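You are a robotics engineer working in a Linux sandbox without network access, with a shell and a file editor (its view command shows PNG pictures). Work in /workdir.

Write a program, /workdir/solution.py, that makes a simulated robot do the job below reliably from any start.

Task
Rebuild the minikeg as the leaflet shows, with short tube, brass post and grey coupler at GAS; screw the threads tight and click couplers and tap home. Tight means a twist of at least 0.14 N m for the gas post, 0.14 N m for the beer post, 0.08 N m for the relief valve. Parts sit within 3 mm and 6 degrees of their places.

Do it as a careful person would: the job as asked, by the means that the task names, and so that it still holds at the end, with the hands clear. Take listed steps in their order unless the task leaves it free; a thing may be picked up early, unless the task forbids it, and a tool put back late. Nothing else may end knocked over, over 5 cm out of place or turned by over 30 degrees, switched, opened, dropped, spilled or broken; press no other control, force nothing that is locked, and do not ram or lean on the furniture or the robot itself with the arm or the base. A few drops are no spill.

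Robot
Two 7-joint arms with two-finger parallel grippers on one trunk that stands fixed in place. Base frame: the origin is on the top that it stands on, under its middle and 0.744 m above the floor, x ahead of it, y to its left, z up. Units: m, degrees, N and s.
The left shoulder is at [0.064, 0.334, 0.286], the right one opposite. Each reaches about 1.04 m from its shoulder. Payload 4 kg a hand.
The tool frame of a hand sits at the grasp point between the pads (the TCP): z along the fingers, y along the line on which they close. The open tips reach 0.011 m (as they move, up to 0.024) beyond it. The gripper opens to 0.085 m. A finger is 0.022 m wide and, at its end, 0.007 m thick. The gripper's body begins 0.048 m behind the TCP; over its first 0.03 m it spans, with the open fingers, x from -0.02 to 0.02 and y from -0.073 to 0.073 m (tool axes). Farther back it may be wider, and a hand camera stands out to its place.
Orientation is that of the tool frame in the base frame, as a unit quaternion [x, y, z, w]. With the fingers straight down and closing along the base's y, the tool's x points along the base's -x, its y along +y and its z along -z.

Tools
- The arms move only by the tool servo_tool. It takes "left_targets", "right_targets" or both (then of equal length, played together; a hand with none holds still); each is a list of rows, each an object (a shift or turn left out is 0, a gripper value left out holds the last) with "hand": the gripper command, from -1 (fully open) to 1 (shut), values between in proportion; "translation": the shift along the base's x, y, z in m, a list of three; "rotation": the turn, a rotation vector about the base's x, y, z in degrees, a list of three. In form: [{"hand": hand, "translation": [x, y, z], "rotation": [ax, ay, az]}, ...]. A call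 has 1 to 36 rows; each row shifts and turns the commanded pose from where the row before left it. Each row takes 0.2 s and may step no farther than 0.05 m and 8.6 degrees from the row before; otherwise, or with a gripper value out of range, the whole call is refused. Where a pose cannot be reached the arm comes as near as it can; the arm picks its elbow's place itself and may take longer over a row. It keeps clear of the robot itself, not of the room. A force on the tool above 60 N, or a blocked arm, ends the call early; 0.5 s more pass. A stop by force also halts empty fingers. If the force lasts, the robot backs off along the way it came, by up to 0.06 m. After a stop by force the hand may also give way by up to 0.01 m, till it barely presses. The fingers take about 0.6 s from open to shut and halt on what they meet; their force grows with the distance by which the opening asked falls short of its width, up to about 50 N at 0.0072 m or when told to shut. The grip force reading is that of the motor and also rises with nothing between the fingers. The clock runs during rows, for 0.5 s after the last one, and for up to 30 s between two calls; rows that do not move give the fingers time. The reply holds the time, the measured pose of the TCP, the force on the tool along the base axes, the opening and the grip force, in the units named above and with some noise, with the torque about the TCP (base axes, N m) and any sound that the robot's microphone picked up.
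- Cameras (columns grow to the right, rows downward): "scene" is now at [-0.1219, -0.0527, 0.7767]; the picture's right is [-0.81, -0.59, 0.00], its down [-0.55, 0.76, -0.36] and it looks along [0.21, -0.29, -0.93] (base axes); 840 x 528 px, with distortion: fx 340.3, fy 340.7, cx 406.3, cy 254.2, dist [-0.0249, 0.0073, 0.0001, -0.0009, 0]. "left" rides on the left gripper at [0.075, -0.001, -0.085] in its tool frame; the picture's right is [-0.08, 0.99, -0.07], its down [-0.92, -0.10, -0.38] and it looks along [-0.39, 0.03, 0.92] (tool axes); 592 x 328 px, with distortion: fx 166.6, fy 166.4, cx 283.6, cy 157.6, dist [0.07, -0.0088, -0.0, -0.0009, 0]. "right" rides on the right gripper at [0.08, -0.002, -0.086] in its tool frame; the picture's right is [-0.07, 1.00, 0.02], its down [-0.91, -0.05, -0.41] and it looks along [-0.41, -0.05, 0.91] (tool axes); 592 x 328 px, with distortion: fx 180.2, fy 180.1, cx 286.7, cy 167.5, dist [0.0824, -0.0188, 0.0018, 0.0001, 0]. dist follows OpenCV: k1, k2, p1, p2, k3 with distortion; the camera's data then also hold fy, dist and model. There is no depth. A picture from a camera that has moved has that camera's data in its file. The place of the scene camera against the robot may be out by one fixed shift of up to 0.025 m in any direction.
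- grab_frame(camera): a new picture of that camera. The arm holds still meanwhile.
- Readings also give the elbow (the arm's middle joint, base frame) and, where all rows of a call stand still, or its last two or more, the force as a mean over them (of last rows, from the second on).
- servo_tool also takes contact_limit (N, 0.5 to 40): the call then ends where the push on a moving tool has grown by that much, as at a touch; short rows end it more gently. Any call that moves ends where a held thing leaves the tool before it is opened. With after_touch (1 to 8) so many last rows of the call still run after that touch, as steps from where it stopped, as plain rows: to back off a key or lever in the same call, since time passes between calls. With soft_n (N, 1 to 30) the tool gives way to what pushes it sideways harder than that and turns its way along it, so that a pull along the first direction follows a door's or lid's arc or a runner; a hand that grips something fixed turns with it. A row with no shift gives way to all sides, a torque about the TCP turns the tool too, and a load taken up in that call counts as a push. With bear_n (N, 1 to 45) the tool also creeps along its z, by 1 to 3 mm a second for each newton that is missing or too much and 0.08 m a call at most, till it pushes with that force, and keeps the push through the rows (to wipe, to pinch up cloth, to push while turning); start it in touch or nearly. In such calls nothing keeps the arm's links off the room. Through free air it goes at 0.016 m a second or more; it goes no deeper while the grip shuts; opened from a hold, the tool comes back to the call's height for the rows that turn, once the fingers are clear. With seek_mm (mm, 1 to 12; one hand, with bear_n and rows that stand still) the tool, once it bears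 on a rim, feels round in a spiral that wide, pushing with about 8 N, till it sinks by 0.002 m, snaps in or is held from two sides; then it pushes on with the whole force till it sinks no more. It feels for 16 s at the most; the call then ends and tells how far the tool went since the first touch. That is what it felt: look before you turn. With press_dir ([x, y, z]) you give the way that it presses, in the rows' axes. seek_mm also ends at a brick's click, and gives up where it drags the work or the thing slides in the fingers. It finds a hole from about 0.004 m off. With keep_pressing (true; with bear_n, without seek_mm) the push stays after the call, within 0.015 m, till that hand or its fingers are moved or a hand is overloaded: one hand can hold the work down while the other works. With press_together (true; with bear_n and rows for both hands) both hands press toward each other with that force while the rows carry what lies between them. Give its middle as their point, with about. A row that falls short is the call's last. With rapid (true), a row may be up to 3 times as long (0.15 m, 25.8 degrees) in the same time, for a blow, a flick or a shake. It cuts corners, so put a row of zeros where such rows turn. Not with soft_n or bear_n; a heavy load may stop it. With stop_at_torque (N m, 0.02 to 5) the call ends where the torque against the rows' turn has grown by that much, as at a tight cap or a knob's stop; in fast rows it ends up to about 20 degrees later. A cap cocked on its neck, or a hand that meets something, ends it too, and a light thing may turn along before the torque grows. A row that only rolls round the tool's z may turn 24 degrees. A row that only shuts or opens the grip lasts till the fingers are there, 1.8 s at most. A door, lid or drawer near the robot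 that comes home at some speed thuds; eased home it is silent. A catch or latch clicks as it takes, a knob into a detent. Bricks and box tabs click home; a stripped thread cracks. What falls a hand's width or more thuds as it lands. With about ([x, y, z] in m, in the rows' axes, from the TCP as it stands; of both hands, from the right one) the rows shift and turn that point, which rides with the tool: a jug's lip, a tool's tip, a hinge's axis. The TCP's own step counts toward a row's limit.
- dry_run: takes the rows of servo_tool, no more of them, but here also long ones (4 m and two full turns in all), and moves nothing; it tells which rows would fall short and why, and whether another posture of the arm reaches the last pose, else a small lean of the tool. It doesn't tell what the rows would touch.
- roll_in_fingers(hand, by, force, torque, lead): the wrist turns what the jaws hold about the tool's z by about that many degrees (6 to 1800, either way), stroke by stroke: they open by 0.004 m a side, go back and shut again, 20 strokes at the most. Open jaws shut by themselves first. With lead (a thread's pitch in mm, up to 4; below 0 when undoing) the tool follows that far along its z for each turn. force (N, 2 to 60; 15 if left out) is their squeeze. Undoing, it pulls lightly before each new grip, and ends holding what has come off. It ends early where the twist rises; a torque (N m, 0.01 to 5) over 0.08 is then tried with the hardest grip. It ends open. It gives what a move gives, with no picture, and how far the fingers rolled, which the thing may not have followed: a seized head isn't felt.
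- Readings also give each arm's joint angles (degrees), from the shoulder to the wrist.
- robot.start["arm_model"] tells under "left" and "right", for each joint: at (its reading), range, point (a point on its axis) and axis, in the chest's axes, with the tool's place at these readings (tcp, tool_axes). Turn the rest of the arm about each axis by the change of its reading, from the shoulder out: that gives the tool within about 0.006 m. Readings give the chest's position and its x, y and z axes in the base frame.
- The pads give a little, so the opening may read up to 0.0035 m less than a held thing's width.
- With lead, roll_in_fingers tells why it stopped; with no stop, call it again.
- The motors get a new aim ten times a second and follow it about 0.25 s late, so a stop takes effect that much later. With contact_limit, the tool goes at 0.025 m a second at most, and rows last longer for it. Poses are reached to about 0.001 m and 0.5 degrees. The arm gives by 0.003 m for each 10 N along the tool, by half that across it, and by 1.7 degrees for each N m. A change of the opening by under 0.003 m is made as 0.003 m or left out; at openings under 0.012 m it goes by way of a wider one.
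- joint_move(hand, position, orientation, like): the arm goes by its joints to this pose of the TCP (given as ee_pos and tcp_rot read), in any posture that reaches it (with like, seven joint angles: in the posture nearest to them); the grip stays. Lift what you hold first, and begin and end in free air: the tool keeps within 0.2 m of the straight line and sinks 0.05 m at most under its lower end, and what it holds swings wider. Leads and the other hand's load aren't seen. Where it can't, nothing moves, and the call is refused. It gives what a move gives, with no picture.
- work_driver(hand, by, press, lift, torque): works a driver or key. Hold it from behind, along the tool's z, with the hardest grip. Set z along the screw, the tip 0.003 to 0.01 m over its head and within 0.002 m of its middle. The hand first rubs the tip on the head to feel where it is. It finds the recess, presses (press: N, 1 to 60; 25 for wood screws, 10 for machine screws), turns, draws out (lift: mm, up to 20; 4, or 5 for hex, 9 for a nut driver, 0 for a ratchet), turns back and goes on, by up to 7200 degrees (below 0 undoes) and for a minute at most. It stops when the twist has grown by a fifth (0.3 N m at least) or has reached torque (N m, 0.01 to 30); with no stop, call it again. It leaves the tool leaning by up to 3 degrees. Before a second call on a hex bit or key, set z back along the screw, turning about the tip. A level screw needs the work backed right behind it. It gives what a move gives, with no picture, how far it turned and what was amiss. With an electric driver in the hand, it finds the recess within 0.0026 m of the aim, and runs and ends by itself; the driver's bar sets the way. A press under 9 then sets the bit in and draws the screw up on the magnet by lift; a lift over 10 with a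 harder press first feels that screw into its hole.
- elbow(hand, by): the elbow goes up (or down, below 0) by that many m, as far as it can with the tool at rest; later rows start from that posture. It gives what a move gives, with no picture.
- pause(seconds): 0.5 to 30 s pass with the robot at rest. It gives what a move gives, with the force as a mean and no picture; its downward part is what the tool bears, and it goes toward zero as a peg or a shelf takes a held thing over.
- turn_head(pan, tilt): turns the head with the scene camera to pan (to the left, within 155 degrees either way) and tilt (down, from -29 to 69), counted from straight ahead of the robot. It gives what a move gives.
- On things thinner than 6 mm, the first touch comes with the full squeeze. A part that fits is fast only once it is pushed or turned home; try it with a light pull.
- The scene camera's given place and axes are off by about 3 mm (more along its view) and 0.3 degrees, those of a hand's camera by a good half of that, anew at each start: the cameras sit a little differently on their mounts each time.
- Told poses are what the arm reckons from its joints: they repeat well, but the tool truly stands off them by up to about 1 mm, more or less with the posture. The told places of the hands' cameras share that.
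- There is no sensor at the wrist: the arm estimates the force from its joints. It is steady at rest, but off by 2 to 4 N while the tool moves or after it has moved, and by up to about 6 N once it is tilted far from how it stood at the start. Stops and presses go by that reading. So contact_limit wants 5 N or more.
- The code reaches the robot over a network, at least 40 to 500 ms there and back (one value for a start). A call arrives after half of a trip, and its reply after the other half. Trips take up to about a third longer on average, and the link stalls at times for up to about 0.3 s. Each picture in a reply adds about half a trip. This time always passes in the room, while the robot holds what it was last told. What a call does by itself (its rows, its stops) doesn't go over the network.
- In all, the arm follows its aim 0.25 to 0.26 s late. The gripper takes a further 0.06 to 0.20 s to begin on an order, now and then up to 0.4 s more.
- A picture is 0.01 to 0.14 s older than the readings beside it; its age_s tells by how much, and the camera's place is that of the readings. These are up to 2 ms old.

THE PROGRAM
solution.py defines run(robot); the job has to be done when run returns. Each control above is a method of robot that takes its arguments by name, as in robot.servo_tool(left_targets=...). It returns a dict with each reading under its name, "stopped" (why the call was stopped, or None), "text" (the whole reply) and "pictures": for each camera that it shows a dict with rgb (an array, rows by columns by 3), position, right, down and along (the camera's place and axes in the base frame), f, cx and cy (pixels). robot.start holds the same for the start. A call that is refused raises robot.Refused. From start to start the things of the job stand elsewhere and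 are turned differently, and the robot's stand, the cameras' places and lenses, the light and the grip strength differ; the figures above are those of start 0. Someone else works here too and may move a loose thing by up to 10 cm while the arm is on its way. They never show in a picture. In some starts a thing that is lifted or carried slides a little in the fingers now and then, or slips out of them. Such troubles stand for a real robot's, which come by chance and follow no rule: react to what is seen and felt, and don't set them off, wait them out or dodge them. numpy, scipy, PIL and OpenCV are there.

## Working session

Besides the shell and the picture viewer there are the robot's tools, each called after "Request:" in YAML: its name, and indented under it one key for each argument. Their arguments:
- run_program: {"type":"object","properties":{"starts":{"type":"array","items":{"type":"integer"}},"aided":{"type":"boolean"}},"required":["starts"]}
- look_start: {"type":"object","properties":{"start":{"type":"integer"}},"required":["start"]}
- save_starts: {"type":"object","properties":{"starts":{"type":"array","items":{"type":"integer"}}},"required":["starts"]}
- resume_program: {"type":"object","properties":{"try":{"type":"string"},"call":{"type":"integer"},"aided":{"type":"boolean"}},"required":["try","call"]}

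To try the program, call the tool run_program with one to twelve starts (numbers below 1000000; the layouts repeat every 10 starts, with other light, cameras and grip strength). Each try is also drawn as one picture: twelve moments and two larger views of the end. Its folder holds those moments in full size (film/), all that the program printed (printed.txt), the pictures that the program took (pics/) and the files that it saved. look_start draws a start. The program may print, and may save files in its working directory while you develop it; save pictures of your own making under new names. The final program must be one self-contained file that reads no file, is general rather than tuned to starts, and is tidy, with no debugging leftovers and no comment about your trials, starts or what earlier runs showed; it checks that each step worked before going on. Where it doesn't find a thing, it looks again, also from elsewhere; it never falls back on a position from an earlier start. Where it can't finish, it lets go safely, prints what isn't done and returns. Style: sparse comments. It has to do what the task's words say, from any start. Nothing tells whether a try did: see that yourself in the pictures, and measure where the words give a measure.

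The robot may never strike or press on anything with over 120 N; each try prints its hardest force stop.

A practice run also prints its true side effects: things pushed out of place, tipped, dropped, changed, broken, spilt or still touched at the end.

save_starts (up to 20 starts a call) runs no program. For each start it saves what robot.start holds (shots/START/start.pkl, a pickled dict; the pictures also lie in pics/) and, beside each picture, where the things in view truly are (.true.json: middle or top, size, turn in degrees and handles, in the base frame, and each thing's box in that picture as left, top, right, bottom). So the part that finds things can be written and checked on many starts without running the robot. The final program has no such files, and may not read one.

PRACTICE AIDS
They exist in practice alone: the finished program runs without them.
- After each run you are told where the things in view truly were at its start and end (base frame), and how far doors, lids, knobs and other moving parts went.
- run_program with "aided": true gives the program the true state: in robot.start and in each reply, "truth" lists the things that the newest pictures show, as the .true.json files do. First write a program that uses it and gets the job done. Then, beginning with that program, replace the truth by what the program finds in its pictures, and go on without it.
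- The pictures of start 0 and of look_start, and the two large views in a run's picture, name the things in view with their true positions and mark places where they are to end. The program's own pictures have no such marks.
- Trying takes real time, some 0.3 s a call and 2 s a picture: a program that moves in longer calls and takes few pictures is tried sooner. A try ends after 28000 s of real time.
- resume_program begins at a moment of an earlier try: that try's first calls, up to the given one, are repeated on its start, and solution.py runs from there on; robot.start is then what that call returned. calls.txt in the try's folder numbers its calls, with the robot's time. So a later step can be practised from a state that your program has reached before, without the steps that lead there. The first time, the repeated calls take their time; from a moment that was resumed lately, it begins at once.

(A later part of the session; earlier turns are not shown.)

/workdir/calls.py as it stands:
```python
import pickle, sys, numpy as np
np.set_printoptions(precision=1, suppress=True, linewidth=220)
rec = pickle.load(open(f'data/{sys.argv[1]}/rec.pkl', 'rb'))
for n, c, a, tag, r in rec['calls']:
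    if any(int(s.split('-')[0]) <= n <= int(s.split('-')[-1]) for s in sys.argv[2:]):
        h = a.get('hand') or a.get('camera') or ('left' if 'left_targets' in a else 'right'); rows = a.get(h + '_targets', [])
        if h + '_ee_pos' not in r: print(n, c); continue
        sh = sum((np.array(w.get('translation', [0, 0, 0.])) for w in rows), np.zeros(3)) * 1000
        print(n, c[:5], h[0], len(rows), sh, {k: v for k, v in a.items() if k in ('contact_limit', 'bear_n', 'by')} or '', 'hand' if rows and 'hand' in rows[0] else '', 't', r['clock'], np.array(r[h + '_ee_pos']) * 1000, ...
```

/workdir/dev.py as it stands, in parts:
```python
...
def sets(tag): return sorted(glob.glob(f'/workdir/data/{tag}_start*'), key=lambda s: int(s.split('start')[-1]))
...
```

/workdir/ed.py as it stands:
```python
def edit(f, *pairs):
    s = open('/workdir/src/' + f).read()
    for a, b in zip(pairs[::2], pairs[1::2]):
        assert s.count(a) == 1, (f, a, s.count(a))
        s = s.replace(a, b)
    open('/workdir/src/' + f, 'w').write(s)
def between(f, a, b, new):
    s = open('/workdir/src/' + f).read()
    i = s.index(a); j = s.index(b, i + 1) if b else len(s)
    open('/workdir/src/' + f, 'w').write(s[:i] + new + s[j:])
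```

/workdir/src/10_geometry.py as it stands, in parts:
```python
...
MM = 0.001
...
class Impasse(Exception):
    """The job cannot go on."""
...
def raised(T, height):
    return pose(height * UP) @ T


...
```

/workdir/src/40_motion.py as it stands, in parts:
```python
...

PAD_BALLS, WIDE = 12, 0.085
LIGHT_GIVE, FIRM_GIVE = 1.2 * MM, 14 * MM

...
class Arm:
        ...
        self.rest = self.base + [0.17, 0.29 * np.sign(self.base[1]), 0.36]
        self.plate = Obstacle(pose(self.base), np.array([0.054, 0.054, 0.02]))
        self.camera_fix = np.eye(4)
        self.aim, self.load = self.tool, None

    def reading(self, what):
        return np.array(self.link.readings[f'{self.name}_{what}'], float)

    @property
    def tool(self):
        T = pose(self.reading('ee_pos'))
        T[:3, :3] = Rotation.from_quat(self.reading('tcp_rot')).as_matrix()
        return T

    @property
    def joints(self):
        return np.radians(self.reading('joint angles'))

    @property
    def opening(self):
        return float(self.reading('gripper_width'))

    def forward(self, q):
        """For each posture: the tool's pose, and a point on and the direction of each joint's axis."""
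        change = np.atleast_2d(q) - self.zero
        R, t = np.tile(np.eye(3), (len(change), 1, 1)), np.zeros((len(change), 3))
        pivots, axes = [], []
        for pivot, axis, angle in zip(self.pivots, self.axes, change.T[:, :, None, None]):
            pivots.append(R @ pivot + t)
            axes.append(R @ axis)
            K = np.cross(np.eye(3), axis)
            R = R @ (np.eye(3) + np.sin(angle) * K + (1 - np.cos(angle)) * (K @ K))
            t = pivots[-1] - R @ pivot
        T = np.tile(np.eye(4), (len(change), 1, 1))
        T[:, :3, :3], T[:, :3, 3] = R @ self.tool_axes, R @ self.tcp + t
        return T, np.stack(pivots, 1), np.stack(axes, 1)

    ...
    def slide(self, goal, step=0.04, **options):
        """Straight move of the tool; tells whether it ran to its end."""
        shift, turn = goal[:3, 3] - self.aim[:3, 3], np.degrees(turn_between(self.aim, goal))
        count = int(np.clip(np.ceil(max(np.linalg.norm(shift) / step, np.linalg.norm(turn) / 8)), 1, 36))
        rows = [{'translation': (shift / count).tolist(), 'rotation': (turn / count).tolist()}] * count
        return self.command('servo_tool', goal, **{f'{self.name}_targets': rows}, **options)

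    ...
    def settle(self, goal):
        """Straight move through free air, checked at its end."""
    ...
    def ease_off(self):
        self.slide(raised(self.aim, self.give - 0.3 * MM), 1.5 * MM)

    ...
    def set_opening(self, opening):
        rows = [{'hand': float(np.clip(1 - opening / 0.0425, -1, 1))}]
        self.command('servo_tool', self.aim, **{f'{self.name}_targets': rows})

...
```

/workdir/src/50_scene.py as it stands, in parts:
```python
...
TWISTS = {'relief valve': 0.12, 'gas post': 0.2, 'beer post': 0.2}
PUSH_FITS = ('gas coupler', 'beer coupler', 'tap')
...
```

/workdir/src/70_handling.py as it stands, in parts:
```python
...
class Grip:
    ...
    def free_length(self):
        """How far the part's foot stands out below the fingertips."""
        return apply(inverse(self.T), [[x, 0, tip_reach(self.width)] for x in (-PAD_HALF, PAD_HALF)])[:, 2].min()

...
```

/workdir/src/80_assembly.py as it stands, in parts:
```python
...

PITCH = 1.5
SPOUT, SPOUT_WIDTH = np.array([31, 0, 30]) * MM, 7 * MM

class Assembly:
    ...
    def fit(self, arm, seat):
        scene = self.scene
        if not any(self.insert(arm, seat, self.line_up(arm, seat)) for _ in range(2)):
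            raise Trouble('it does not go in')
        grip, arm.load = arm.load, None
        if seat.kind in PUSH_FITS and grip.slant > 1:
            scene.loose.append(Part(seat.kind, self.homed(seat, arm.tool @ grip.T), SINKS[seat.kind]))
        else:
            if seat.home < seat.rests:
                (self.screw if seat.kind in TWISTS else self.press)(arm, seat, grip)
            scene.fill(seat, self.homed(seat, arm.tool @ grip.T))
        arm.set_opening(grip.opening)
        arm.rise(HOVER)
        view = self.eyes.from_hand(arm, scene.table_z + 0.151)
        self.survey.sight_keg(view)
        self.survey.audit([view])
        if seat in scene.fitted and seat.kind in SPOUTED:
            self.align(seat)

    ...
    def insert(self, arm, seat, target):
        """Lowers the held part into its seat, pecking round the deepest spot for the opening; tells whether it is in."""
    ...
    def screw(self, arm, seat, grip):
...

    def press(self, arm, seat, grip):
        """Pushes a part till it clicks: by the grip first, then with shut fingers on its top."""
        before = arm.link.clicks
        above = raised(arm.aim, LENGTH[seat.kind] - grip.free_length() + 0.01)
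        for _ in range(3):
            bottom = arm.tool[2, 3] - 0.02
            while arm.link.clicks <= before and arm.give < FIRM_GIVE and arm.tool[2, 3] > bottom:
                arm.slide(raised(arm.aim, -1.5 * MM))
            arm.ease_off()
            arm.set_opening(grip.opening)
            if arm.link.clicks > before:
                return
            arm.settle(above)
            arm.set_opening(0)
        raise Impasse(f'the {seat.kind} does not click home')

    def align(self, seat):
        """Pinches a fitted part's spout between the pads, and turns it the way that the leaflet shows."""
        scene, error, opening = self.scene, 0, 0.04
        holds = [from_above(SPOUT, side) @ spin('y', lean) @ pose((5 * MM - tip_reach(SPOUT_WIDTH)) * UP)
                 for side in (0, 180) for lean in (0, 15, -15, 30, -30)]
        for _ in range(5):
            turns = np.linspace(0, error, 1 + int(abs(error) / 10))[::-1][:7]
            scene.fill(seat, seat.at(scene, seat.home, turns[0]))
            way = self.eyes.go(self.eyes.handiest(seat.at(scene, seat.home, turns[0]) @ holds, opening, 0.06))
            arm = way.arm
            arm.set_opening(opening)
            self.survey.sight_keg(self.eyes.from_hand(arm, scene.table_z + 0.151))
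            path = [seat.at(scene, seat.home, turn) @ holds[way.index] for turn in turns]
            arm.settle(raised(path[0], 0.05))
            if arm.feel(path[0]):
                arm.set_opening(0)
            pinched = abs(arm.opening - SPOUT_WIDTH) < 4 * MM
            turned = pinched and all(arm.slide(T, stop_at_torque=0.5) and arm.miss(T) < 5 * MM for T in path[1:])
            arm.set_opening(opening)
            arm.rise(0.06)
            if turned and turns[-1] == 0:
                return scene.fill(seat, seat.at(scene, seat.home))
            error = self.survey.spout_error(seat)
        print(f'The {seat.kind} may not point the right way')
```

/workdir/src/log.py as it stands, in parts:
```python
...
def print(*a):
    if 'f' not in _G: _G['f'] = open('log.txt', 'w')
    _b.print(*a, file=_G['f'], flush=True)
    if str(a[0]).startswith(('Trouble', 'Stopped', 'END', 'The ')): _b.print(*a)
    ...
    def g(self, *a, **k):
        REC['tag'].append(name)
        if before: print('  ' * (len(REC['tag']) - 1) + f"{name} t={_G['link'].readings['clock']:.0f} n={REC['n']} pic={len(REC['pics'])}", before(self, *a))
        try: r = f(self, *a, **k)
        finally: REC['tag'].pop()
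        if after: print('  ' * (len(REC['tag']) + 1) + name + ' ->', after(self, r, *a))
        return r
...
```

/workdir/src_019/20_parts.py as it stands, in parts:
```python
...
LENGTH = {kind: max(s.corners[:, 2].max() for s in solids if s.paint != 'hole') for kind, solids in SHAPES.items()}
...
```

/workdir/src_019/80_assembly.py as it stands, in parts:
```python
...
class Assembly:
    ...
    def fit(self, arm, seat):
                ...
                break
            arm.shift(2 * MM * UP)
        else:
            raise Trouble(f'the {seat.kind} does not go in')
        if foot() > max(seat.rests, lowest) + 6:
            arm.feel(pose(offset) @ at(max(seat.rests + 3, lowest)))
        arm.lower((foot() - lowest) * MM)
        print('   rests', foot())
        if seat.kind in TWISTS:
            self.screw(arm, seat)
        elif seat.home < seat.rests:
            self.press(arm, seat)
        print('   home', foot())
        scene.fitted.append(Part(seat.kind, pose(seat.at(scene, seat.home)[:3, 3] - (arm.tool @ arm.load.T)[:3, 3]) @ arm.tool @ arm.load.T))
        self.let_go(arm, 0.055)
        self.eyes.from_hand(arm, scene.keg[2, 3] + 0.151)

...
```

```bash
cd /workdir; python3 calls.py 023_start43 863-897 | cut -c1-170; sed -n '/pick t=497/,/pick t=593/p;/pick t=1228/,/pick t=1364/p' data/023_start43/log.txt | cut -c1-190
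```

```text
863 servo l 2 [0.  0.  1.5]   t 1755.0 [ 206.  -131.8  212.5] F [-1.2 -0.7  1.5] Tq [ -2. -51.  19.] w 28.8  
864 servo l 1 [ 0.   0.  -1.5]   t 1755.7 [ 206.  -131.8  212.5] F [-1.5 -0.3  3.1] Tq [  0. -53.  19.] w 28.8  
865 servo l 1 [ 0.   0.  -1.5]   t 1756.5 [ 206.  -131.9  212.4] F [-1.7  0.7  6.8] Tq [  5. -51.  17.] w 28.8  
866 servo l 1 [ 0.   0.  -1.5]   t 1757.2 [ 206.  -131.9  212.4] F [-1.9  1.2  8.5] Tq [  7. -48.  17.] w 28.8  
867 servo l 1 [ 0.   0.  -1.5]   t 1757.9 [ 206.  -131.7  212.4] F [-1.8  0.6 11. ] Tq [  3. -49.  19.] w 28.8  
868 servo l 1 [ 0.   0.  -1.5]   t 1758.7 [ 206.  -131.9  212.3] F [-2.1  2.7 13.3] Tq [ 10. -47.  19.] w 28.8  
869 servo l 1 [ 0.   0.  -1.5]   t 1759.4 [ 206.  -132.   212.3] F [-2.4  3.8 17. ] Tq [ 15. -46.  22.] w 28.8  
870 servo l 1 [ 0.   0.  -1.5]   t 1760.2 [ 206.  -131.8  212.3] F [-2.2  2.4 17.9] Tq [ 14. -45.  21.] w 28.8  
871 servo l 1 [ 0.   0.  -1.5]   t 1760.9 [ 206.  -131.8  212.2] F [-2.1  2.9 21.4] Tq [ 19. -39.  19.] w 28.8  
872 servo l 1 [ 0.   0.  -1.5]   t 1761.7 [ 206.1 -131.9  212.2] F [-2.2  3.5 23.3] Tq [ 18. -40.  20.] w 28.8  
873 servo l 1 [ 0.   0.  -1.5]   t 1762.4 [ 206.1 -131.9  212. ] F [-2.5  4.5 26.6] Tq [ 19. -39.  21.] w 28.8  
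874 servo l 10 [ 0.   0.  14.5]   t 1764.9 [ 206.  -131.2  212.3] F [-1.2 -1.1  0.3] Tq [  7. -56.  20.] w 28.8  
875 servo l 1 [0. 0. 0.]  hand t 1766.3 [ 206.  -131.3  212.2] F [-1.2 -1.4 -0.1] Tq [  8. -56.  20.] w 42.9  
876 servo l 3 [ 0.   0.  38.5]   t 1767.4 [ 206.  -131.5  250.9] F [-0.8  1.  -0.3] Tq [-20. -34. -12.] w 42.9  
877 servo l 1 [0. 0. 0.]  hand t 1768.6 [ 205.9 -131.5  250.9] F [-1.3  0.7 -0.6] Tq [-12. -38.  -9.] w 0.0  
878 servo l 1 [ 0.   0.  -1.5]   t 1769.3 [ 206.2 -131.6  249.3] F [-1.6  0.8 -0.7] Tq [-14. -45.  -7.] w 0.0  
879 servo l 1 [ 0.   0.  -1.5]   t 1770.1 [ 206.  -131.5  248.1] F [-1.   1.  -0.4] Tq [-20. -37.  -7.] w 0.0  
880 servo l 1 [ 0.   0.  -1.5]   t 1770.8 [ 206.  -131.6  245.9] F [-0.3  1.1 -0.2] Tq [-10. -31.  -5.] w 0.0  
881 servo l 1 [ 0.   0.  -1.5]   t 1771.5 [ 206.  -131.6  244.9] F [ 0.4  0.6 -0.1] Tq [ -5. -22.  -6.] w 0.0  
882 servo l 1 [ 0.   0.  -1.5]   t 1772.3 [ 206.1 -131.6  243.2] F [0.1 0.7 0.2] Tq [ -2. -21.  -7.] w 0.0  
883 servo l 1 [ 0.   0.  -1.5]   t 1773.0 [ 206.  -131.6  241.7] F [0.  0.7 0.3] Tq [ -2. -23.  -1.] w 0.0  
884 servo l 1 [ 0.   0.  -1.5]   t 1773.8 [ 206.1 -131.8  240.6] F [ 0.2 -0.2  0.3] Tq [  6. -21.   3.] w 0.0  
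885 servo l 1 [ 0.   0.  -1.5]   t 1774.5 [ 206.1 -131.6  239.7] F [0.2 0.7 2.8] Tq [ -5. -24.   0.] w 0.0  
886 servo l 1 [ 0.   0.  -1.5]   t 1775.3 [ 206.1 -131.7  239.7] F [-0.1  1.   5.1] Tq [ -2. -23.   0.] w 0.0  
887 servo l 1 [ 0.   0.  -1.5]   t 1776.0 [ 206.1 -131.7  239.6] F [-0.3  1.1  8.4] Tq [ -5. -22.  -1.] w 0.0  
888 servo l 1 [ 0.   0.  -1.5]   t 1776.7 [ 206.2 -132.4  239.5] F [-1.1  2.4  9.5] Tq [-10. -32.  -1.] w 0.0  
889 servo l 1 [ 0.   0.  -1.5]   t 1777.5 [ 206.2 -132.3  239.5] F [-1.3  2.6 12.8] Tq [ -9. -31.  -1.] w 0.0  
890 servo l 1 [ 0.   0.  -1.5]   t 1778.2 [ 206.2 -132.4  239.4] F [-1.4  2.9 14.6] Tq [ -9. -29.   1.] w 0.0  
891 servo l 1 [ 0.   0.  -1.5]   t 1779.0 [ 206.2 -132.5  239.4] F [-1.8  3.8 17.9] Tq [ -7. -33.   1.] w 0.0  
892 servo l 1 [ 0.   0.  -1.5]   t 1779.7 [ 206.2 -132.6  239.4] F [-1.8  4.2 19.7] Tq [ -4. -29.  -2.] w 0.0  
893 servo l 1 [ 0.   0.  -1.5]   t 1780.5 [ 206.2 -132.8  239.3] F [-2.   5.  23.1] Tq [  0. -28.  -2.] w 0.0  
894 servo l 1 [ 0.   0.  -1.5]   t 1781.2 [ 206.3 -132.9  239.3] F [-2.1  5.5 24.8] Tq [  1. -28.  -2.] w 0.0  
895 servo l 10 [ 0.   0.  14.3]   t 1783.7 [ 206.  -131.5  239.6] F [-0.6  0.6  2.4] Tq [-10. -33.   0.] w 0.0  
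896 servo l 1 [0. 0. 0.]  hand t 1784.9 [ 205.9 -131.2  238.7] F [-1.1  0.4 -0.2] Tq [ -8. -42.   8.] w 42.9  
897 servo l 1 [ 0.   0.  11.2]   t 1785.7 [ 205.8 -131.1  251. ] F [-0.4  1.2 -3.6] Tq [-40. -35.  -7.] w 42.9  
  pick t=497 n=224 pic=56 relief valve right slant 60 open 34 q [  4.  48.   0. 103. -23.  56. -22.]
    confirm t=514 n=231 pic=56 
      confirm -> moved [ 0.3 -0.1 -0. ] true-mine [ 1.2 -0.7 -1.1] tilt 90/90
      load truth relief valve pic 58 open 20.0 true-mine [1.2 0.9 1.1] tilt 90/90
      sag -> -0.3
  set_down t=521 n=237 pic=58 
      [239 joint_move] stopped (right hand): the held thing left the tool; the commanded pose is now the measured one
Trouble with the relief valve: it has slipped out of the hand
recover t=529 n=239 pic=58 
  set_down t=530 n=240 pic=58 
advance t=530 n=240 pic=58 relief valve lid
    busy_sites t=538 n=248 pic=62 [ 519.  -254.3    0.1] 0.16 ['relief valve']
      busy_sites -> [1.15, 1.15, 1.07]
    examine t=538 n=248 pic=62 [ 602.3 -162.3    0.1] 0.000 promise 1.15
      examine -> relief valve [ 602.7 -160.1    9.5] tilt 90 share 0.56 ev 104 true-mine [ 0.3 -0.9 -0.5] tilt 90/90
  pick t=561 n=259 pic=64 relief valve left slant 110 open 34 q [ 50.  69.   0.  43.  21.  62. 102.]
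    confirm t=571 n=261 pic=64 
      confirm -> moved [-0.8  0.1 -0. ] true-mine [ 1.1 -1.  -0.5] tilt 90/90
      load truth relief valve pic 66 open 19.6 true-mine [-0.9 -0.5  0.9] tilt 90/90
      sag -> -0.9
  set_down t=578 n=267 pic=66 
advance t=589 n=276 pic=66 relief valve lid
    examine t=589 n=276 pic=66 [ 441.3 -269.5    0.1] 0.000 promise 2.00
      examine -> relief valve [ 441.5 -269.7   10.2] tilt 90 share 0.65 ev 144 true-mine [ 1.5 -0.3 -1.2] tilt 90/90
  pick t=593 n=280 pic=68 relief valve right slant 60 open 34 q [12. 55.  0. 83.  3. 72.  5.]
  pick t=1228 n=575 pic=112 beer post left slant 70 open 44 q [ 84.  47.   0.  96. -28.  45. 123.]
    confirm t=1248 n=584 pic=112 
      confirm -> moved [-0.7 -0.4 -0. ] true-mine [ 0.2 -0.9 -1.5] tilt 90/90
      load truth beer post pic 114 open 29.9 true-mine [-1.3 -1.1  1.2] tilt 90/90
      sag -> 0.0
  set_down t=1254 n=590 pic=114 
advance t=1268 n=600 pic=114 beer post BEER
    examine t=1268 n=600 pic=114 [ 363.1 -225.4    0.1] 0.000 promise 2.00
      examine -> beer post [ 362.2 -224.3   13.5] tilt 90 share 0.43 ev 116 true-mine [ 0.8 -0.7 -1.5] tilt 90/90
  pick t=1272 n=604 pic=116 beer post right slant 60 open 44 q [ 31.  47.   0. 105.  14.  57.  13.]
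    confirm t=1290 n=611 pic=116 
      confirm -> moved [ 1.2 -0.8  0. ] true-mine [-0.4  0.2 -1.5] tilt 90/90
Trouble with the beer post: the fingers did not close on it
recover t=1297 n=616 pic=117 
      sight_keg True [-0.1 -0.2 -0. ] [ 0.   0.  -0.2] 0.60 444
    shows_seated -> poppet BEER True
advance t=1301 n=620 pic=118 beer post BEER
    examine t=1301 n=620 pic=118 [ 363.4 -225.2    0.1] 0.000 promise 2.00
      examine -> None
    busy_sites t=1315 n=631 pic=123 [ 363.4 -225.2    0.1] 0.16 ['beer post']
      busy_sites -> [1.15, 0.74, 0.57, 0.46]
    examine t=1315 n=631 pic=123 [ 449.3 -273.3    0.1] 0.000 promise 1.15
      examine -> beer post [ 443.5 -280.3   13.1] tilt 90 share 0.59 ev 173 true-mine [-0.5 -0.7 -1.1] tilt 90/90
  pick t=1321 n=636 pic=125 beer post right slant 60 open 44 q [20. 51.  0. 94. 18. 62. 21.]
    confirm t=1331 n=639 pic=125 
      confirm -> moved [-0.6 -1.3  0. ] true-mine [ 0.1  0.6 -1.1] tilt 90/90
      load truth beer post pic 127 open 29.9 true-mine [ 1.1 -0.5  1.1] tilt 90/90
      sag -> -0.7
  set_down t=1338 n=645 pic=127 
advance t=1355 n=656 pic=127 beer post BEER
    examine t=1355 n=656 pic=127 [ 567.9 -285.7    0.1] 0.000 promise 2.00
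      examine -> beer post [ 568.3 -284.8   24.3] tilt 0 share 0.54 ev 159 true-mine [-1.3  0.8 -1.3] tilt 0/0
  pick t=1364 n=661 pic=129 beer post right slant 0 open 40 q [ 5. 46.  0. 93.  0. 41. 54.]
```

```bash
cd /workdir; python3 - <<'E'
from ed import *
between('80_assembly.py', '    def press(self', '    def align(self', '''    def press(self, arm, seat, grip, clicks):
        """Pushes a part till there is one more click than these: by the grip first, then with shut fingers on its top."""
        above = raised(arm.aim, LENGTH[seat.kind] - grip.free_length() + 0.01)
        for _ in range(3):
            bottom = arm.tool[2, 3] - 0.02
            while arm.link.clicks <= clicks and arm.force < FIRM_PUSH and arm.give < 0.04 and arm.tool[2, 3] > bottom:
                arm.slide(raised(arm.aim, -1.5 * MM))
            arm.ease_off()
            arm.set_opening(grip.opening)
            if arm.link.clicks > clicks:
                return
            arm.settle(above)
            arm.set_opening(0)
        raise Impasse(f'the {seat.kind} does not click home')

''')
edit('80_assembly.py', '''        scene = self.scene
        if not any(self.insert(''', '''        scene, clicks = self.scene, arm.link.clicks
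        if not any(self.insert(''', '''            if seat.home < seat.rests:
                (self.screw if seat.kind in TWISTS else self.press)(arm, seat, grip)
''', '''            if seat.kind in TWISTS:
                self.screw(arm, seat, grip)
            elif seat.kind in PUSH_FITS:
                self.press(arm, seat, grip, clicks)
''', "PITCH = 1.5\n", "PITCH, FIRM_PUSH = 1.5, 50\n")
edit('40_motion.py', "PAD_BALLS, WIDE = 12, 0.085\nLIGHT_GIVE, FIRM_GIVE = 1.2 * MM, 14 * MM", "PAD_BALLS, WIDE, LIGHT_GIVE = 12, 0.085, 1.2 * MM",
'''    def forward(self, q):''', '''    @property
    def force(self):
        return np.linalg.norm(self.reading('ft_force'))

    def forward(self, q):''')
E
./mk.sh src/log.py; sed -n '/^advance/,$p' data/023_start44/log.txt | grep -E "align|Trouble|fit ->|lower True|touch|heard|pressed" | cut -c1-150; python3 calls.py 023_start44 705-716 | cut -c1-170
```

```text
2219 solution.py
        lower True foot [  0.2 -32.  150.1] F [-0.2  0.2  2.1] n 229
    fit -> true-mine [ 0.3  0.  -0.1] tilt 0/0
    fit -> true-mine [-0.1  0.5 -0.1] tilt 0/0
    fit -> true-mine [-0.4  0.7 -0.6] tilt 0/0
    fit -> true-mine [-0.3  0.6 -0.3] tilt 0/0
        lower True foot [ 57.9   0.2 149.4] F [ 0.6 -0.8  3.1] n 362
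    fit -> true-mine [ 0.1 -0.7 -0.3] tilt 0/0
        lower True foot [-58.4  -0.1 149.1] F [-0.6 -1.3  3.5] n 412
    fit -> true-mine [ 0.1 -0.7 -0.1] tilt 0/0
        lower True foot [ 58.5  -0.  149.5] F [-0.1 -1.6  2.4] n 485
    fit -> true-mine [-0.1  0.1 -0.1] tilt 0/0
        lower True foot [-58.1   0.  175.4] F [ 0.7 -1.4  0.8] n 565
      [572 servo_tool] heard: snap
        pressed give 9.8 z 208.2 F [-3.8 -3.4 22.6]
    align t=1386 n=577 pic=107 true-mine [-1.3  0.1 -0. ] tilt 0/0 yaw 178
    fit -> true-mine [-0.4 -0.1 -0. ] tilt 0/0 yaw 179
        lower True foot [ 58.1   0.4 174.7] F [-0.5 -1.6  0. ] n 662
      [667 servo_tool] heard: snap
        pressed give 6.5 z 207.1 F [-5.7 -2.7 18. ]
    fit -> true-mine [-0.3 -0.2 -0. ] tilt 0/0
      [702 servo_tool] heard: snap
        pressed give 7.3 z 240.8 F [-2.9 -1.9 19. ]
    align t=1588 n=707 pic=126 true-mine [ 0.   0.1 -0.1] tilt 0/0 yaw 0
    fit -> true-mine [ 0.1  0.1 -0.1] tilt 0/0 yaw 0
705 servo r 1 [0. 0. 0.]  hand t 1586.9 [ 227.  -306.3  240.7] F [ 0.1 -0.1 -0.1] Tq [25. 20.  3.] w 33.7  
706 servo r 4 [ 0.  0. 70.]   t 1588.5 [ 227.  -306.3  310.7] F [0.  0.  0.3] Tq [26. -2. 14.] w 33.7  
707 grab_frame
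708 joint r 0 [0. 0. 0.]   t 1590.8 [ 218.8 -293.2  358.5] F [-0.2 -0.8  0.3] Tq [36.  2. -9.] w 33.7  
709 joint r 0 [0. 0. 0.]   t 1592.2 [ 209.6 -279.5  306.1] F [-0.2 -0.3  0. ] Tq [23. 12.  8.] w 33.7  
710 servo r 1 [0. 0. 0.]  hand t 1593.6 [ 209.7 -279.6  306.3] F [-0.3 -0.3 -0.2] Tq [21. 11.  9.] w 40.5  
711 grab_frame
712 servo r 1 [ -0.   0. -10.]   t 1595.4 [ 209.8 -279.8  296. ] F [ 0.  -1.  -0.8] Tq [46. 28.  8.] w 40.5  
713 servo r 9 [  0.   0. -50.] {'contact_limit': 10}  t 1598.2 [ 209.7 -279.6  245.3] F [0.  0.  0.2] Tq [ 9. 20. 20.] w 40.5  
714 servo r 1 [0. 0. 0.]  hand t 1599.5 [ 209.8 -280.1  245.4] F [0.3 0.2 0.7] Tq [10. 30. 26.] w 9.2  
715 servo r 1 [0. 0. 0.]  hand t 1600.9 [ 209.8 -280.1  245.4] F [0.1 0.1 0.6] Tq [12. 31. 21.] w 39.9  
716 servo r 3 [ 0.  0. 60.]   t 1602.3 [ 209.4 -280.2  305.8] F [ 0.6 -0.2 -1. ] Tq [37. 20.  0.] w 39.9  
```

Request:
run_program:
  starts: [53,48,49,45,47,41]
  aided: true

```text
start 53: the program ran to its end; ended at 1709 s after 779 calls; force stops 0; side effects: none; picture: runs/024_start53/film.png
truly, at the start (base frame, m): party minikeg middle [0.22, -0.076, 0.077], turned -103.0 degrees; short dip tube middle [0.138, 0.267, 0.021], turned -143.0 degrees; poppet middle [0.162, 0.225, 0.005], turned 93.0 degrees; long dip tube middle [0.221, -0.327, 0.067], turned -170.0 degrees; poppet middle [0.251, -0.382, 0.053], turned 23.0 degrees; gas post middle [0.034, 0.098, 0.012], turned -1.0 degrees; gas coupler middle [0.012, 0.212, 0.012], turned -31.0 degrees; beer post middle [0.007, -0.158, 0.012], turned -6.0 degrees; beer coupler middle [0.133, -0.262, 0.015], turned -6.0 degrees; relief valve middle [0.189, 0.085, 0.009], turned -126.0 degrees; keg tap middle [0.263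, -0.446, 0.061], turned -61.0 degrees; leaflet middle [0.487, 0.192, 0.132], turned -90.0 degrees; high oak block middle [0.251, -0.382, 0.019], turned -61.0 degrees
truly, at the end (base frame, m): party minikeg middle [0.219, -0.076, 0.077], turned -103.0 degrees; short dip tube middle [0.233, -0.02, 0.133], turned -147.0 degrees; poppet middle [0.193, 0.285, 0.005], turned 68.0 degrees; long dip tube middle [0.222, -0.327, 0.067], turned 170.0 degrees; poppet middle [0.251, -0.382, 0.053], turned 23.0 degrees; gas post middle [0.034, 0.098, 0.012], turned -1.0 degrees; gas coupler middle [0.012, 0.212, 0.012], turned -31.0 degrees; beer post middle [0.007, -0.158, 0.012], turned -6.0 degrees; beer coupler middle [0.133, -0.262, 0.015], turned -6.0 degrees; relief valve middle [0.188, -0.069, 0.159], turned -110.0 degrees; keg tap middle [0.263, -0.445, 0.061], turned -61.0 degrees; high oak block middle [0.251, -0.382, 0.019], turned -61.0 degrees
Trouble with the long tube: it has slipped out of the hand
Trouble with the long tube: the long tube is no longer where it was
Trouble with the long tube: no way to pick it up
Trouble with the long tube: no way to pick it up
Trouble with the long tube: the fingers did not close on it
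Trouble with the long tube: no way to pick it up
Trouble with the long tube: no way to pick it up
Trouble with the long tube: no way to pick it up
Stopped: the long tube could not be fitted. Not fitted: long tube (BEER), poppet (GAS), poppet (BEER), gas post (GAS), beer post (BEER), gas coupler (GAS), beer coupler (BEER), tap (BEER)
END t=1709 calls 779 pics 232 cpu 216

start 48: the program ran to its end; ended at 1553 s after 726 calls; force stops 0; side effects: none; picture: runs/024_start48/film.png
truly, at the start (base frame, m): party minikeg middle [0.29, -0.29, 0.075], turned -22.0 degrees; short dip tube middle [0.194, -0.517, 0.019], turned 28.0 degrees; poppet middle [0.336, -0.583, 0.018], turned 178.0 degrees; long dip tube middle [0.226, -0.065, 0.065], turned -52.0 degrees; poppet middle [0.223, -0.003, 0.051], turned 152.0 degrees; gas post middle [0.465, -0.489, 0.01], turned -64.0 degrees; gas coupler middle [0.392, -0.602, 0.01], turned 79.0 degrees; beer post middle [0.373, -0.003, 0.01], turned -40.0 degrees; beer coupler middle [0.354, 0.113, 0.013], turned -35.0 degrees; relief valve middle [0.465, -0.605, 0.007], turned -47.0 degrees; keg tap middle [0.239, 0.06, 0.059], turned 94.0 degrees; low oak block middle [0.26, -0.588, 0.007], turned 85.0 degrees
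truly, at the end (base frame, m): party minikeg middle [0.289, -0.29, 0.075], turned -22.0 degrees; short dip tube middle [0.236, -0.268, 0.131], turned 27.0 degrees; long dip tube middle [0.343, -0.312, 0.09], turned -126.0 degrees; poppet middle [0.236, -0.268, 0.167], turned 136.0 degrees; gas post middle [0.236, -0.268, 0.165], turned 146.0 degrees; gas coupler middle [0.239, -0.259, 0.192], turned -23.0 degrees; beer post middle [0.343, -0.312, 0.165], turned 85.0 degrees; beer coupler middle [0.343, -0.312, 0.192], turned -46.0 degrees; relief valve middle [0.277, -0.32, 0.157], turned 20.0 degrees; keg tap middle [0.336, -0.33, 0.234], turned -22.0 degrees; leaflet middle [0.05, -0.617, 0.13], turned 94.0 degrees; low oak block middle [0.26, -0.588, 0.007], turned 85.0 degrees
Trouble with the beer coupler: it has slipped out of the hand
END t=1552 calls 726 pics 129 cpu 125

start 49: the program ran to its end; ended at 1463 s after 728 calls; force stops 0; side effects: none; picture: runs/024_start49/film.png
truly, at the start (base frame, m): party minikeg middle [0.299, -0.28, 0.073], turned 57.0 degrees; short dip tube middle [0.177, -0.537, 0.017], turned -176.0 degrees; poppet middle [0.268, -0.66, 0.016], turned -53.0 degrees; long dip tube middle [0.223, -0.04, 0.063], turned 2.0 degrees; poppet middle [0.199, 0.016, 0.049], turned 169.0 degrees; gas post middle [0.38, 0.026, 0.008], turned 52.0 degrees; gas coupler middle [0.463, -0.592, 0.008], turned -171.0 degrees; beer post middle [0.422, -0.066, 0.008], turned -23.0 degrees; beer coupler middle [0.407, -0.475, 0.011], turned -131.0 degrees; relief valve middle [0.481, -0.478, 0.005], turned -171.0 degrees; keg tap middle [0.192, 0.081, 0.057], turned 113.0 degrees; low oak block middle [0.307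, -0.525, 0.025], turned 79.0 degrees
truly, at the end (base frame, m): party minikeg middle [0.301, -0.28, 0.073], turned 58.0 degrees; poppet middle [0.332, -0.231, 0.165], turned 24.0 degrees; poppet middle [0.27, -0.329, 0.165], turned 156.0 degrees; gas post middle [0.269, -0.329, 0.163], turned -43.0 degrees; gas coupler middle [0.261, -0.324, 0.19], turned 57.0 degrees; beer post middle [0.332, -0.231, 0.163], turned 123.0 degrees; beer coupler middle [0.332, -0.231, 0.19], turned 171.0 degrees; relief valve middle [0.328, -0.298, 0.155], turned -79.0 degrees; keg tap middle [0.348, -0.242, 0.232], turned 58.0 degrees; leaflet middle [0.053, -0.655, 0.128], turned 94.0 degrees; low oak block middle [0.307, -0.525, 0.025], turned 79.0 degrees
END t=1463 calls 728 pics 128 cpu 117

start 45: the program ran to its end; ended at 1670 s after 753 calls; force stops 0; side effects: none; picture: runs/024_start45/film.png
truly, at the start (base frame, m): party minikeg middle [0.219, -0.206, 0.076], turned 87.0 degrees; short dip tube middle [0.299, -0.376, 0.02], turned 5.0 degrees; poppet middle [0.181, -0.62, 0.018], turned -155.0 degrees; long dip tube middle [0.171, 0.007, 0.065], turned 41.0 degrees; poppet middle [0.198, 0.063, 0.051], turned 38.0 degrees; gas post middle [0.364, 0.074, 0.011], turned 61.0 degrees; gas coupler middle [0.364, -0.454, 0.011], turned -118.0 degrees; beer post middle [0.385, -0.076, 0.011], turned 95.0 degrees; beer coupler middle [0.397, -0.319, 0.014], turned -111.0 degrees; relief valve middle [0.243, -0.364, 0.008], turned 58.0 degrees; keg tap middle [0.242, 0.111, 0.059], turned 65.0 degrees
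truly, at the end (base frame, m): party minikeg middle [0.22, -0.207, 0.076], turned 87.0 degrees; gas post middle [0.216, -0.265, 0.165], turned -117.0 degrees; gas coupler middle [0.207, -0.264, 0.192], turned 85.0 degrees; beer post middle [0.223, -0.149, 0.165], turned -44.0 degrees; beer coupler middle [0.223, -0.149, 0.192], turned -150.0 degrees; relief valve middle [0.252, -0.209, 0.158], turned -21.0 degrees; keg tap middle [0.243, -0.15, 0.235], turned 87.0 degrees; low oak block middle [0.096, -0.485, 0.008], turned 41.0 degrees
END t=1670 calls 753 pics 122 cpu 126

start 47: the program ran to its end; ended at 1518 s after 733 calls; force stops 0; side effects: none; picture: runs/024_start47/film.png
truly, at the start (base frame, m): party minikeg middle [0.265, -0.3, 0.074], turned -143.0 degrees; short dip tube middle [0.264, -0.664, 0.019], turned 165.0 degrees; poppet middle [0.385, -0.557, 0.017], turned -100.0 degrees; long dip tube middle [0.194, -0.083, 0.064], turned 100.0 degrees; poppet middle [0.181, -0.023, 0.05], turned 79.0 degrees; gas post middle [0.353, 0.056, 0.01], turned -160.0 degrees; gas coupler middle [0.361, -0.617, 0.009], turned -18.0 degrees; beer post middle [0.317, -0.069, 0.01], turned 177.0 degrees; beer coupler middle [0.427, -0.536, 0.012], turned 69.0 degrees; relief valve middle [0.111, -0.475, 0.007], turned 23.0 degrees; keg tap middle [0.187, 0.042, 0.058], turned 102.0 degrees; low oak block middle [0.198, -0.56, 0.007], turned 61.0 degrees; leaflet middle [-0.079, -0.623, 0.129], turned 85.0 degrees
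truly, at the end (base frame, m): party minikeg middle [0.264, -0.299, 0.074], turned -144.0 degrees; gas post middle [0.311, -0.265, 0.164], turned 72.0 degrees; gas coupler middle [0.316, -0.273, 0.191], turned -145.0 degrees; beer post middle [0.217, -0.334, 0.164], turned -96.0 degrees; beer coupler middle [0.217, -0.334, 0.191], turned -34.0 degrees; relief valve middle [0.245, -0.274, 0.156], turned -161.0 degrees; keg tap middle [0.206, -0.317, 0.233], turned -144.0 degrees; low oak block middle [0.198, -0.56, 0.007], turned 61.0 degrees; leaflet middle [-0.079, -0.623, 0.129], turned 85.0 degrees
END t=1518 calls 733 pics 128 cpu 111

start 41: the program ran to its end; ended at 1674 s after 760 calls; force stops 0; side effects: none; picture: runs/024_start41/film.png
truly, at the start (base frame, m): party minikeg middle [0.305, -0.256, 0.07], turned -64.0 degrees; short dip tube middle [0.271, -0.548, 0.014], turned 42.0 degrees; poppet middle [0.346, -0.613, 0.013], turned -1.0 degrees; long dip tube middle [0.187, 0.004, 0.06], turned 29.0 degrees; poppet middle [0.224, 0.054, 0.046], turned -93.0 degrees; gas post middle [0.317, -0.086, 0.005], turned -164.0 degrees; gas coupler middle [0.229, -0.516, 0.005], turned -96.0 degrees; beer post middle [0.333, -0.511, 0.005], turned 151.0 degrees; beer coupler middle [0.409, -0.007, 0.008], turned -40.0 degrees; keg tap middle [0.277, 0.092, 0.054], turned 54.0 degrees
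truly, at the end (base frame, m): party minikeg middle [0.306, -0.255, 0.07], turned -64.0 degrees; poppet middle [0.331, -0.307, 0.162], turned 15.0 degrees; long dip tube middle [0.331, -0.307, 0.085], turned -56.0 degrees; poppet middle [0.28, -0.203, 0.162], turned -152.0 degrees; gas post middle [0.28, -0.204, 0.159], turned 63.0 degrees; gas coupler middle [0.289, -0.199, 0.186], turned -65.0 degrees; beer post middle [0.331, -0.307, 0.159], turned 120.0 degrees; beer coupler middle [0.331, -0.307, 0.186], turned 43.0 degrees; relief valve middle [0.277, -0.27, 0.152], turned -52.0 degrees; keg tap middle [0.313, -0.316, 0.229], turned -63.0 degrees; low oak block middle [0.123, -0.575, 0.002], turned 122.0 degrees
END t=1674 calls 760 pics 125 cpu 146
```

```bash
cd /workdir; cp -r runs/024_start* data/; sed -n '/^advance.*long tube/,$p' data/024_start53/log.txt | grep -vE "sight_keg|shows_seated|busy_sites ->" | cut -c1-170 | head -90
```

```text
advance t=837 n=334 pic=75 long tube BEER
  pick t=837 n=334 pic=75 long tube left slant 0 open 30 q [76. 60.  0. 37.  0. 83. 45.]
    confirm t=860 n=343 pic=75 
      confirm -> moved [-0.3 -0.7  0. ] true-mine [ 0.6  1.4 -0.2] tilt 0/0
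      load truth long tube pic 77 open 15.6 true-mine [-1.4  0.5  0.6] tilt 0/0
      sag -> -0.5
      [349 servo_tool] stopped in row 4 (left hand): the held thing left the tool; the commanded pose is now the measured one
Trouble with the long tube: it has slipped out of the hand
recover t=868 n=349 pic=77 
  set_down t=870 n=350 pic=77 
advance t=875 n=353 pic=78 long tube BEER
    busy_sites t=885 n=359 pic=81 [ 220.6 -328.9   -0.5] 0.16 ['long tube']
    busy_sites t=938 n=388 pic=90 [ 220.6 -328.9   -0.5] 0.32 ['long tube']
    examine t=938 n=388 pic=90 [ 243.8 -466.5   -0.5] 0.000 promise 0.84
      examine -> None
    examine t=945 n=392 pic=92 [ 186.8 -280.5   -0.5] 0.000 promise 0.82
      examine -> None
    examine t=956 n=397 pic=94 [ 252.8 -277.5   -0.5] 0.000 promise 0.71
      examine -> long tube [ 252.3 -305.9    5.7] tilt 88 share 0.37 ev 44 true-mine [-30.3 -21.1  61.3] tilt 0/88
  pick t=963 n=401 pic=96 long tube left slant 68 open 23 q [ 94.  51.  30.  93. -45.  25.  23.]
    confirm t=984 n=408 pic=96 
Trouble with the long tube: the long tube is no longer where it was
recover t=984 n=409 pic=97 
advance t=990 n=413 pic=98 long tube BEER
    examine t=990 n=413 pic=98 [ 252.3 -305.9   -0.5] 0.000 promise 2.00
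      examine -> long tube [ 262.9 -327.4    5.6] tilt 88 share 0.39 ev 38 true-mine [-40.9   0.4  61.4] tilt 0/88
Trouble with the long tube: no way to pick it up
recover t=1007 n=421 pic=100 
advance t=1012 n=424 pic=101 long tube BEER
    examine t=1012 n=424 pic=101 [ 262.9 -327.4   -0.5] 0.000 promise 2.00
      examine -> long tube [ 268.  -336.7    5.6] tilt 88 share 0.44 ev 53 true-mine [-46.    9.7  61.4] tilt 0/88
Trouble with the long tube: no way to pick it up
recover t=1020 n=428 pic=103 
advance t=1026 n=432 pic=104 long tube BEER
    examine t=1026 n=432 pic=104 [ 268.  -336.7   -0.5] 0.000 promise 2.00
      examine -> None
    busy_sites t=1058 n=449 pic=112 [ 268.  -336.7   -0.5] 0.16 ['long tube']
    examine t=1058 n=449 pic=112 [ 234.8 -463.5   -0.5] 0.000 promise 1.15
      examine -> None
    busy_sites t=1076 n=460 pic=117 [ 234.8 -463.5   -0.5] 0.16 ['long tube']
    examine t=1076 n=460 pic=117 [ 231.8 -448.5   -0.5] 0.000 promise 1.15
      examine -> None
    busy_sites t=1093 n=470 pic=122 [ 231.8 -448.5   -0.5] 0.16 ['long tube']
    examine t=1093 n=470 pic=122 [ 204.8 -271.5   -0.5] 0.000 promise 1.12
      examine -> None
    examine t=1103 n=475 pic=124 [ 180.8 -271.5   -0.5] 0.000 promise 0.97
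      examine -> None
    examine t=1111 n=479 pic=126 [ 132.8 -307.5   -0.5] 0.000 promise 0.91
      examine -> None
    busy_sites t=1210 n=522 pic=139 [ 268.  -336.7   -0.5] 0.32 ['long tube']
    examine t=1210 n=522 pic=139 [ 240.8 -460.5   -0.5] 0.000 promise 0.93
      examine -> None
    busy_sites t=1265 n=552 pic=151 [ 234.8 -463.5   -0.5] 0.32 ['long tube']
    examine t=1265 n=552 pic=151 [ 231.8 -457.5   -0.5] 0.000 promise 1.15
      examine -> None
    busy_sites t=1285 n=563 pic=156 [ 231.8 -457.5   -0.5] 0.16 ['long tube']
    examine t=1285 n=563 pic=156 [ 231.8 -451.5   -0.5] 0.000 promise 1.15
      examine -> None
    busy_sites t=1301 n=573 pic=161 [ 231.8 -451.5   -0.5] 0.16 ['long tube']
    examine t=1301 n=573 pic=161 [ 180.8 -271.5   -0.5] 0.000 promise 1.00
      examine -> None
    busy_sites t=1390 n=613 pic=174 [ 231.8 -448.5   -0.5] 0.32 ['long tube']
    examine t=1390 n=613 pic=174 [ 234.8 -457.5   -0.5] 0.000 promise 1.10
      examine -> None
    examine t=1400 n=618 pic=176 [ 180.8 -265.5   -0.5] 0.000 promise 0.95
      examine -> None
    busy_sites t=1457 n=648 pic=187 [ 231.8 -451.5   -0.5] 0.32 ['long tube']
    examine t=1457 n=648 pic=187 [ 237.8 -457.5   -0.5] 0.000 promise 0.98
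      examine -> None
    examine t=1466 n=653 pic=189 [ 180.8 -265.5   -0.5] 0.000 promise 0.95
      examine -> None
    busy_sites t=1523 n=683 pic=200 [ 231.8 -457.5   -0.5] 0.32 ['long tube']
    examine t=1523 n=683 pic=200 [ 180.8 -265.5   -0.5] 0.000 promise 0.97
      examine -> None
    examine t=1546 n=693 pic=203 [ 234.8 -457.5   -0.5] 0.000 promise 0.96
      examine -> None
    examine t=1558 n=698 pic=205 [ 372.8 -733.5   -0.5] 0.000 promise 0.89
      examine -> long tube [ 356.8 -754.2    5.6] tilt 88 share 0.45 ev 67 true-mine [-134.8  427.2   61.4] tilt 0/88
  pick t=1569 n=703 pic=207 long tube right slant 68 open 23 q [-72.  44.   0. 104. -38.  32. 109.]
    confirm t=1576 n=706 pic=207 
      confirm -> moved [-2.4 -1.   0. ] true-mine [-132.4  428.2   61.4] tilt 0/88
Trouble with the long tube: the fingers did not close on it
recover t=1584 n=711 pic=208 
advance t=1597 n=718 pic=209 long tube BEER
    examine t=1597 n=718 pic=209 [ 354.4 -755.2   -0.5] 0.000 promise 2.00
      examine -> None
    busy_sites t=1625 n=733 pic=215 [ 354.4 -755.2   -0.5] 0.16 ['long tube']
    busy_sites t=1643 n=745 pic=221 [ 354.4 -755.2   -0.5] 0.32 ['long tube']
    examine t=1643 n=745 pic=221 [ 225.8 -433.5   -0.5] 0.000 promise 0.74
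      examine -> None
```

```bash
cd /workdir; cat > slips.py <<'E'
from dev import *
for tag in sys.argv[1:]:
  for run in sets(tag):
    if not os.path.exists(run+'/rec.pkl'): continue
    rec=pickle.load(open(run+'/rec.pkl','rb')); calls=rec.get('calls',[]); pics=rec['pics']; picks=0
    for i,(n,c,a,tg,r) in enumerate(calls):
        if c=='grab_frame' and tg.endswith('pick/confirm'): picks+=1
        if r.get('stopped') and 'left the tool' in r['stopped']:
            h=a.get('hand') or ('left' if 'left_targets' in a else 'right')
            j=[k for k in range(i) if calls[k][2].get(h+'_targets')==[{'hand':1.0}]][-1]; g=calls[j][4]
            p=[p for p in pics if p['n']<n][-1]; L=p['load'][h]
            print(run[-11:],'pick#',picks,L and L['kind'],'dt %.1f..%.1f'%(calls[i-1][4]['clock']-g['clock'],r['clock']-g['clock']),'moved',(np.array(r[h+'_ee_pos'])-g[h+'_ee_pos'])*1000,'w',r[h+'_gripper_width'],r.get('heard'),c)
E
python3 slips.py 018 019 020 022 023 024; python3 slides.py 024 | head -30; cat slides.py | head -20
```

```text
024_start41 37
024_start45 36
024_start47 37
024_start48 load truth tap pic 126 open 20.1 true-mine [-0.5 -1.6  0.1] tilt 1/0 yaw 5
024_start48 load truth tap pic 127 open 20.1 true-mine [-0.5 -1.6  0.1] tilt 1/0 yaw 5
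024_start48 37
024_start49 load truth short tube pic 63 open 15.6 true-mine [-2.1  0.1  1.6] tilt 1/0
024_start49 load truth short tube pic 64 open 15.6 true-mine [-2.1  1.1  1.6] tilt 1/0
024_start49 load truth long tube pic 67 open 15.6 true-mine [-2.   1.   1.9] tilt 0/0
024_start49 load truth long tube pic 68 open 15.6 true-mine [-1.8  1.   2. ] tilt 1/0
024_start49 load truth long tube pic 69 open 15.6 true-mine [-0.9  1.4  2. ] tilt 1/0
024_start49 load truth beer post pic 92 open 30.0 true-mine [-0.7 -0.1  2.6] tilt 90/90
024_start49 36
024_start53 9
import re, sys, glob
for f in sorted(glob.glob(f'data/{sys.argv[1]}_start*/log.txt')):
    n = 0
    for l in open(f):
        m = re.search(r'load truth (.*) pic (\d+) open (\S+) true-mine \[(.*)\] tilt (\d+)/(\d+)( yaw (\S+))?', l)
        if m:
            n += 1; d = list(map(float, m[4].split()))
            if max(map(abs, d)) > 1.9 or abs(int(m[5]) - int(m[6])) > 1 or m[8] and 3 < abs(float(m[8])) < 177: print(f[5:16], l.strip())
    print(f[5:16], n)Traceback (most recent call last):
  File "/workdir/slips.py", line 12, in <module>
    print(run[-11:],'pick#',picks,L and L['kind'],'dt %.1f..%.1f'%(calls[i-1][4]['clock']-g['clock'],r['clock']-g['clock']),'moved',(np.array(r[h+'_ee_pos'])-g[h+'_ee_pos'])*1000,'w',r[h+'_gripper_width'],r.get('heard'),c)
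                                                                   ~~~~~~~~~~~~~^^^^^^^^^
KeyError: 'clock'
```

```bash
cd /workdir; sed -i "s/calls\[i-1\]\[4\]\['clock'\]/calls[i-1][4].get('clock',g['clock'])/" slips.py; python3 slips.py 018 019 020 023 024; for r in 019_start44 020_start46 024_start48; do grep -A9 -E "^Trouble" data/$r/log.txt | grep -E "Trouble|examine" | cut -c1-150; done
```

```text
019_start44 pick# 12 gas coupler dt 0.0..4.0 moved [ 53.7  82.2 112.9] w 0.0 thud joint_move
019_start44 pick# 16 None dt 0.0..1.8 moved [-0.2 -0.1 69.2] w 0.0 None servo_tool
020_start46 pick# 13 gas coupler dt 0.0..1.8 moved [ 0.2  0.5 65.8] w 0.0 None servo_tool
023_start43 pick# 2 relief valve dt 6.6..9.6 moved [121.2 -52.4  67. ] w 0.0 None joint_move
024_start48 pick# 14 beer coupler dt 4.0..5.9 moved [  41.1 -453.7  216.4] w 0.0 thud joint_move
024_start53 pick# 5 long tube dt 0.0..1.8 moved [ 0.1 -0.6 62.5] w 0.0 None servo_tool
Trouble with the gas coupler: stopped (right hand): the held thing left the tool; the commanded pose is now the measured one
    examine t=1544 n=785 pic=101 [ 410.4 -646.7   -4. ] 0.000 promise 2.00
      examine -> None
    examine t=1562 n=795 pic=106 [ 427.8 -621.1   -4. ] 0.000 promise 0.67
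      examine -> None
    examine t=1569 n=799 pic=108 [ 436.8 -528.1   -4. ] 0.000 promise 0.65
      examine -> None
Trouble with the beer coupler: it is not in the hand
    examine t=2022 n=1034 pic=157 [319.8 127.   -4. ] 0.000 promise 2.00
      examine -> None
    examine t=2036 n=1044 pic=162 [358.8  41.9  -4. ] 0.000 promise 1.15
      examine -> beer coupler [365.1  31.2  11.6] tilt 94 share 0.69 ev 226 true-mine [-1.1 -0.2  0.4] tilt 94/94
Trouble with the gas coupler: it has slipped out of the hand
    examine t=1363 n=581 pic=115 [ 409.3 -142.3   -4.3] 0.000 promise 1.15
      examine -> gas coupler [ 409.6 -160.6   11.3] tilt 94 share 0.67 ev 234 true-mine [ 1.3  0.1 -0.5] tilt 94/94
Trouble with the beer coupler: it has slipped out of the hand
    examine t=1389 n=610 pic=112 [ 446.  -312.6   -2.3] 0.000 promise 1.15
      examine -> beer coupler [ 442.6 -327.2   13.1] tilt 94 share 0.69 ev 201 true-mine [ 0.4  0.2 -0.1] tilt 94/94
```

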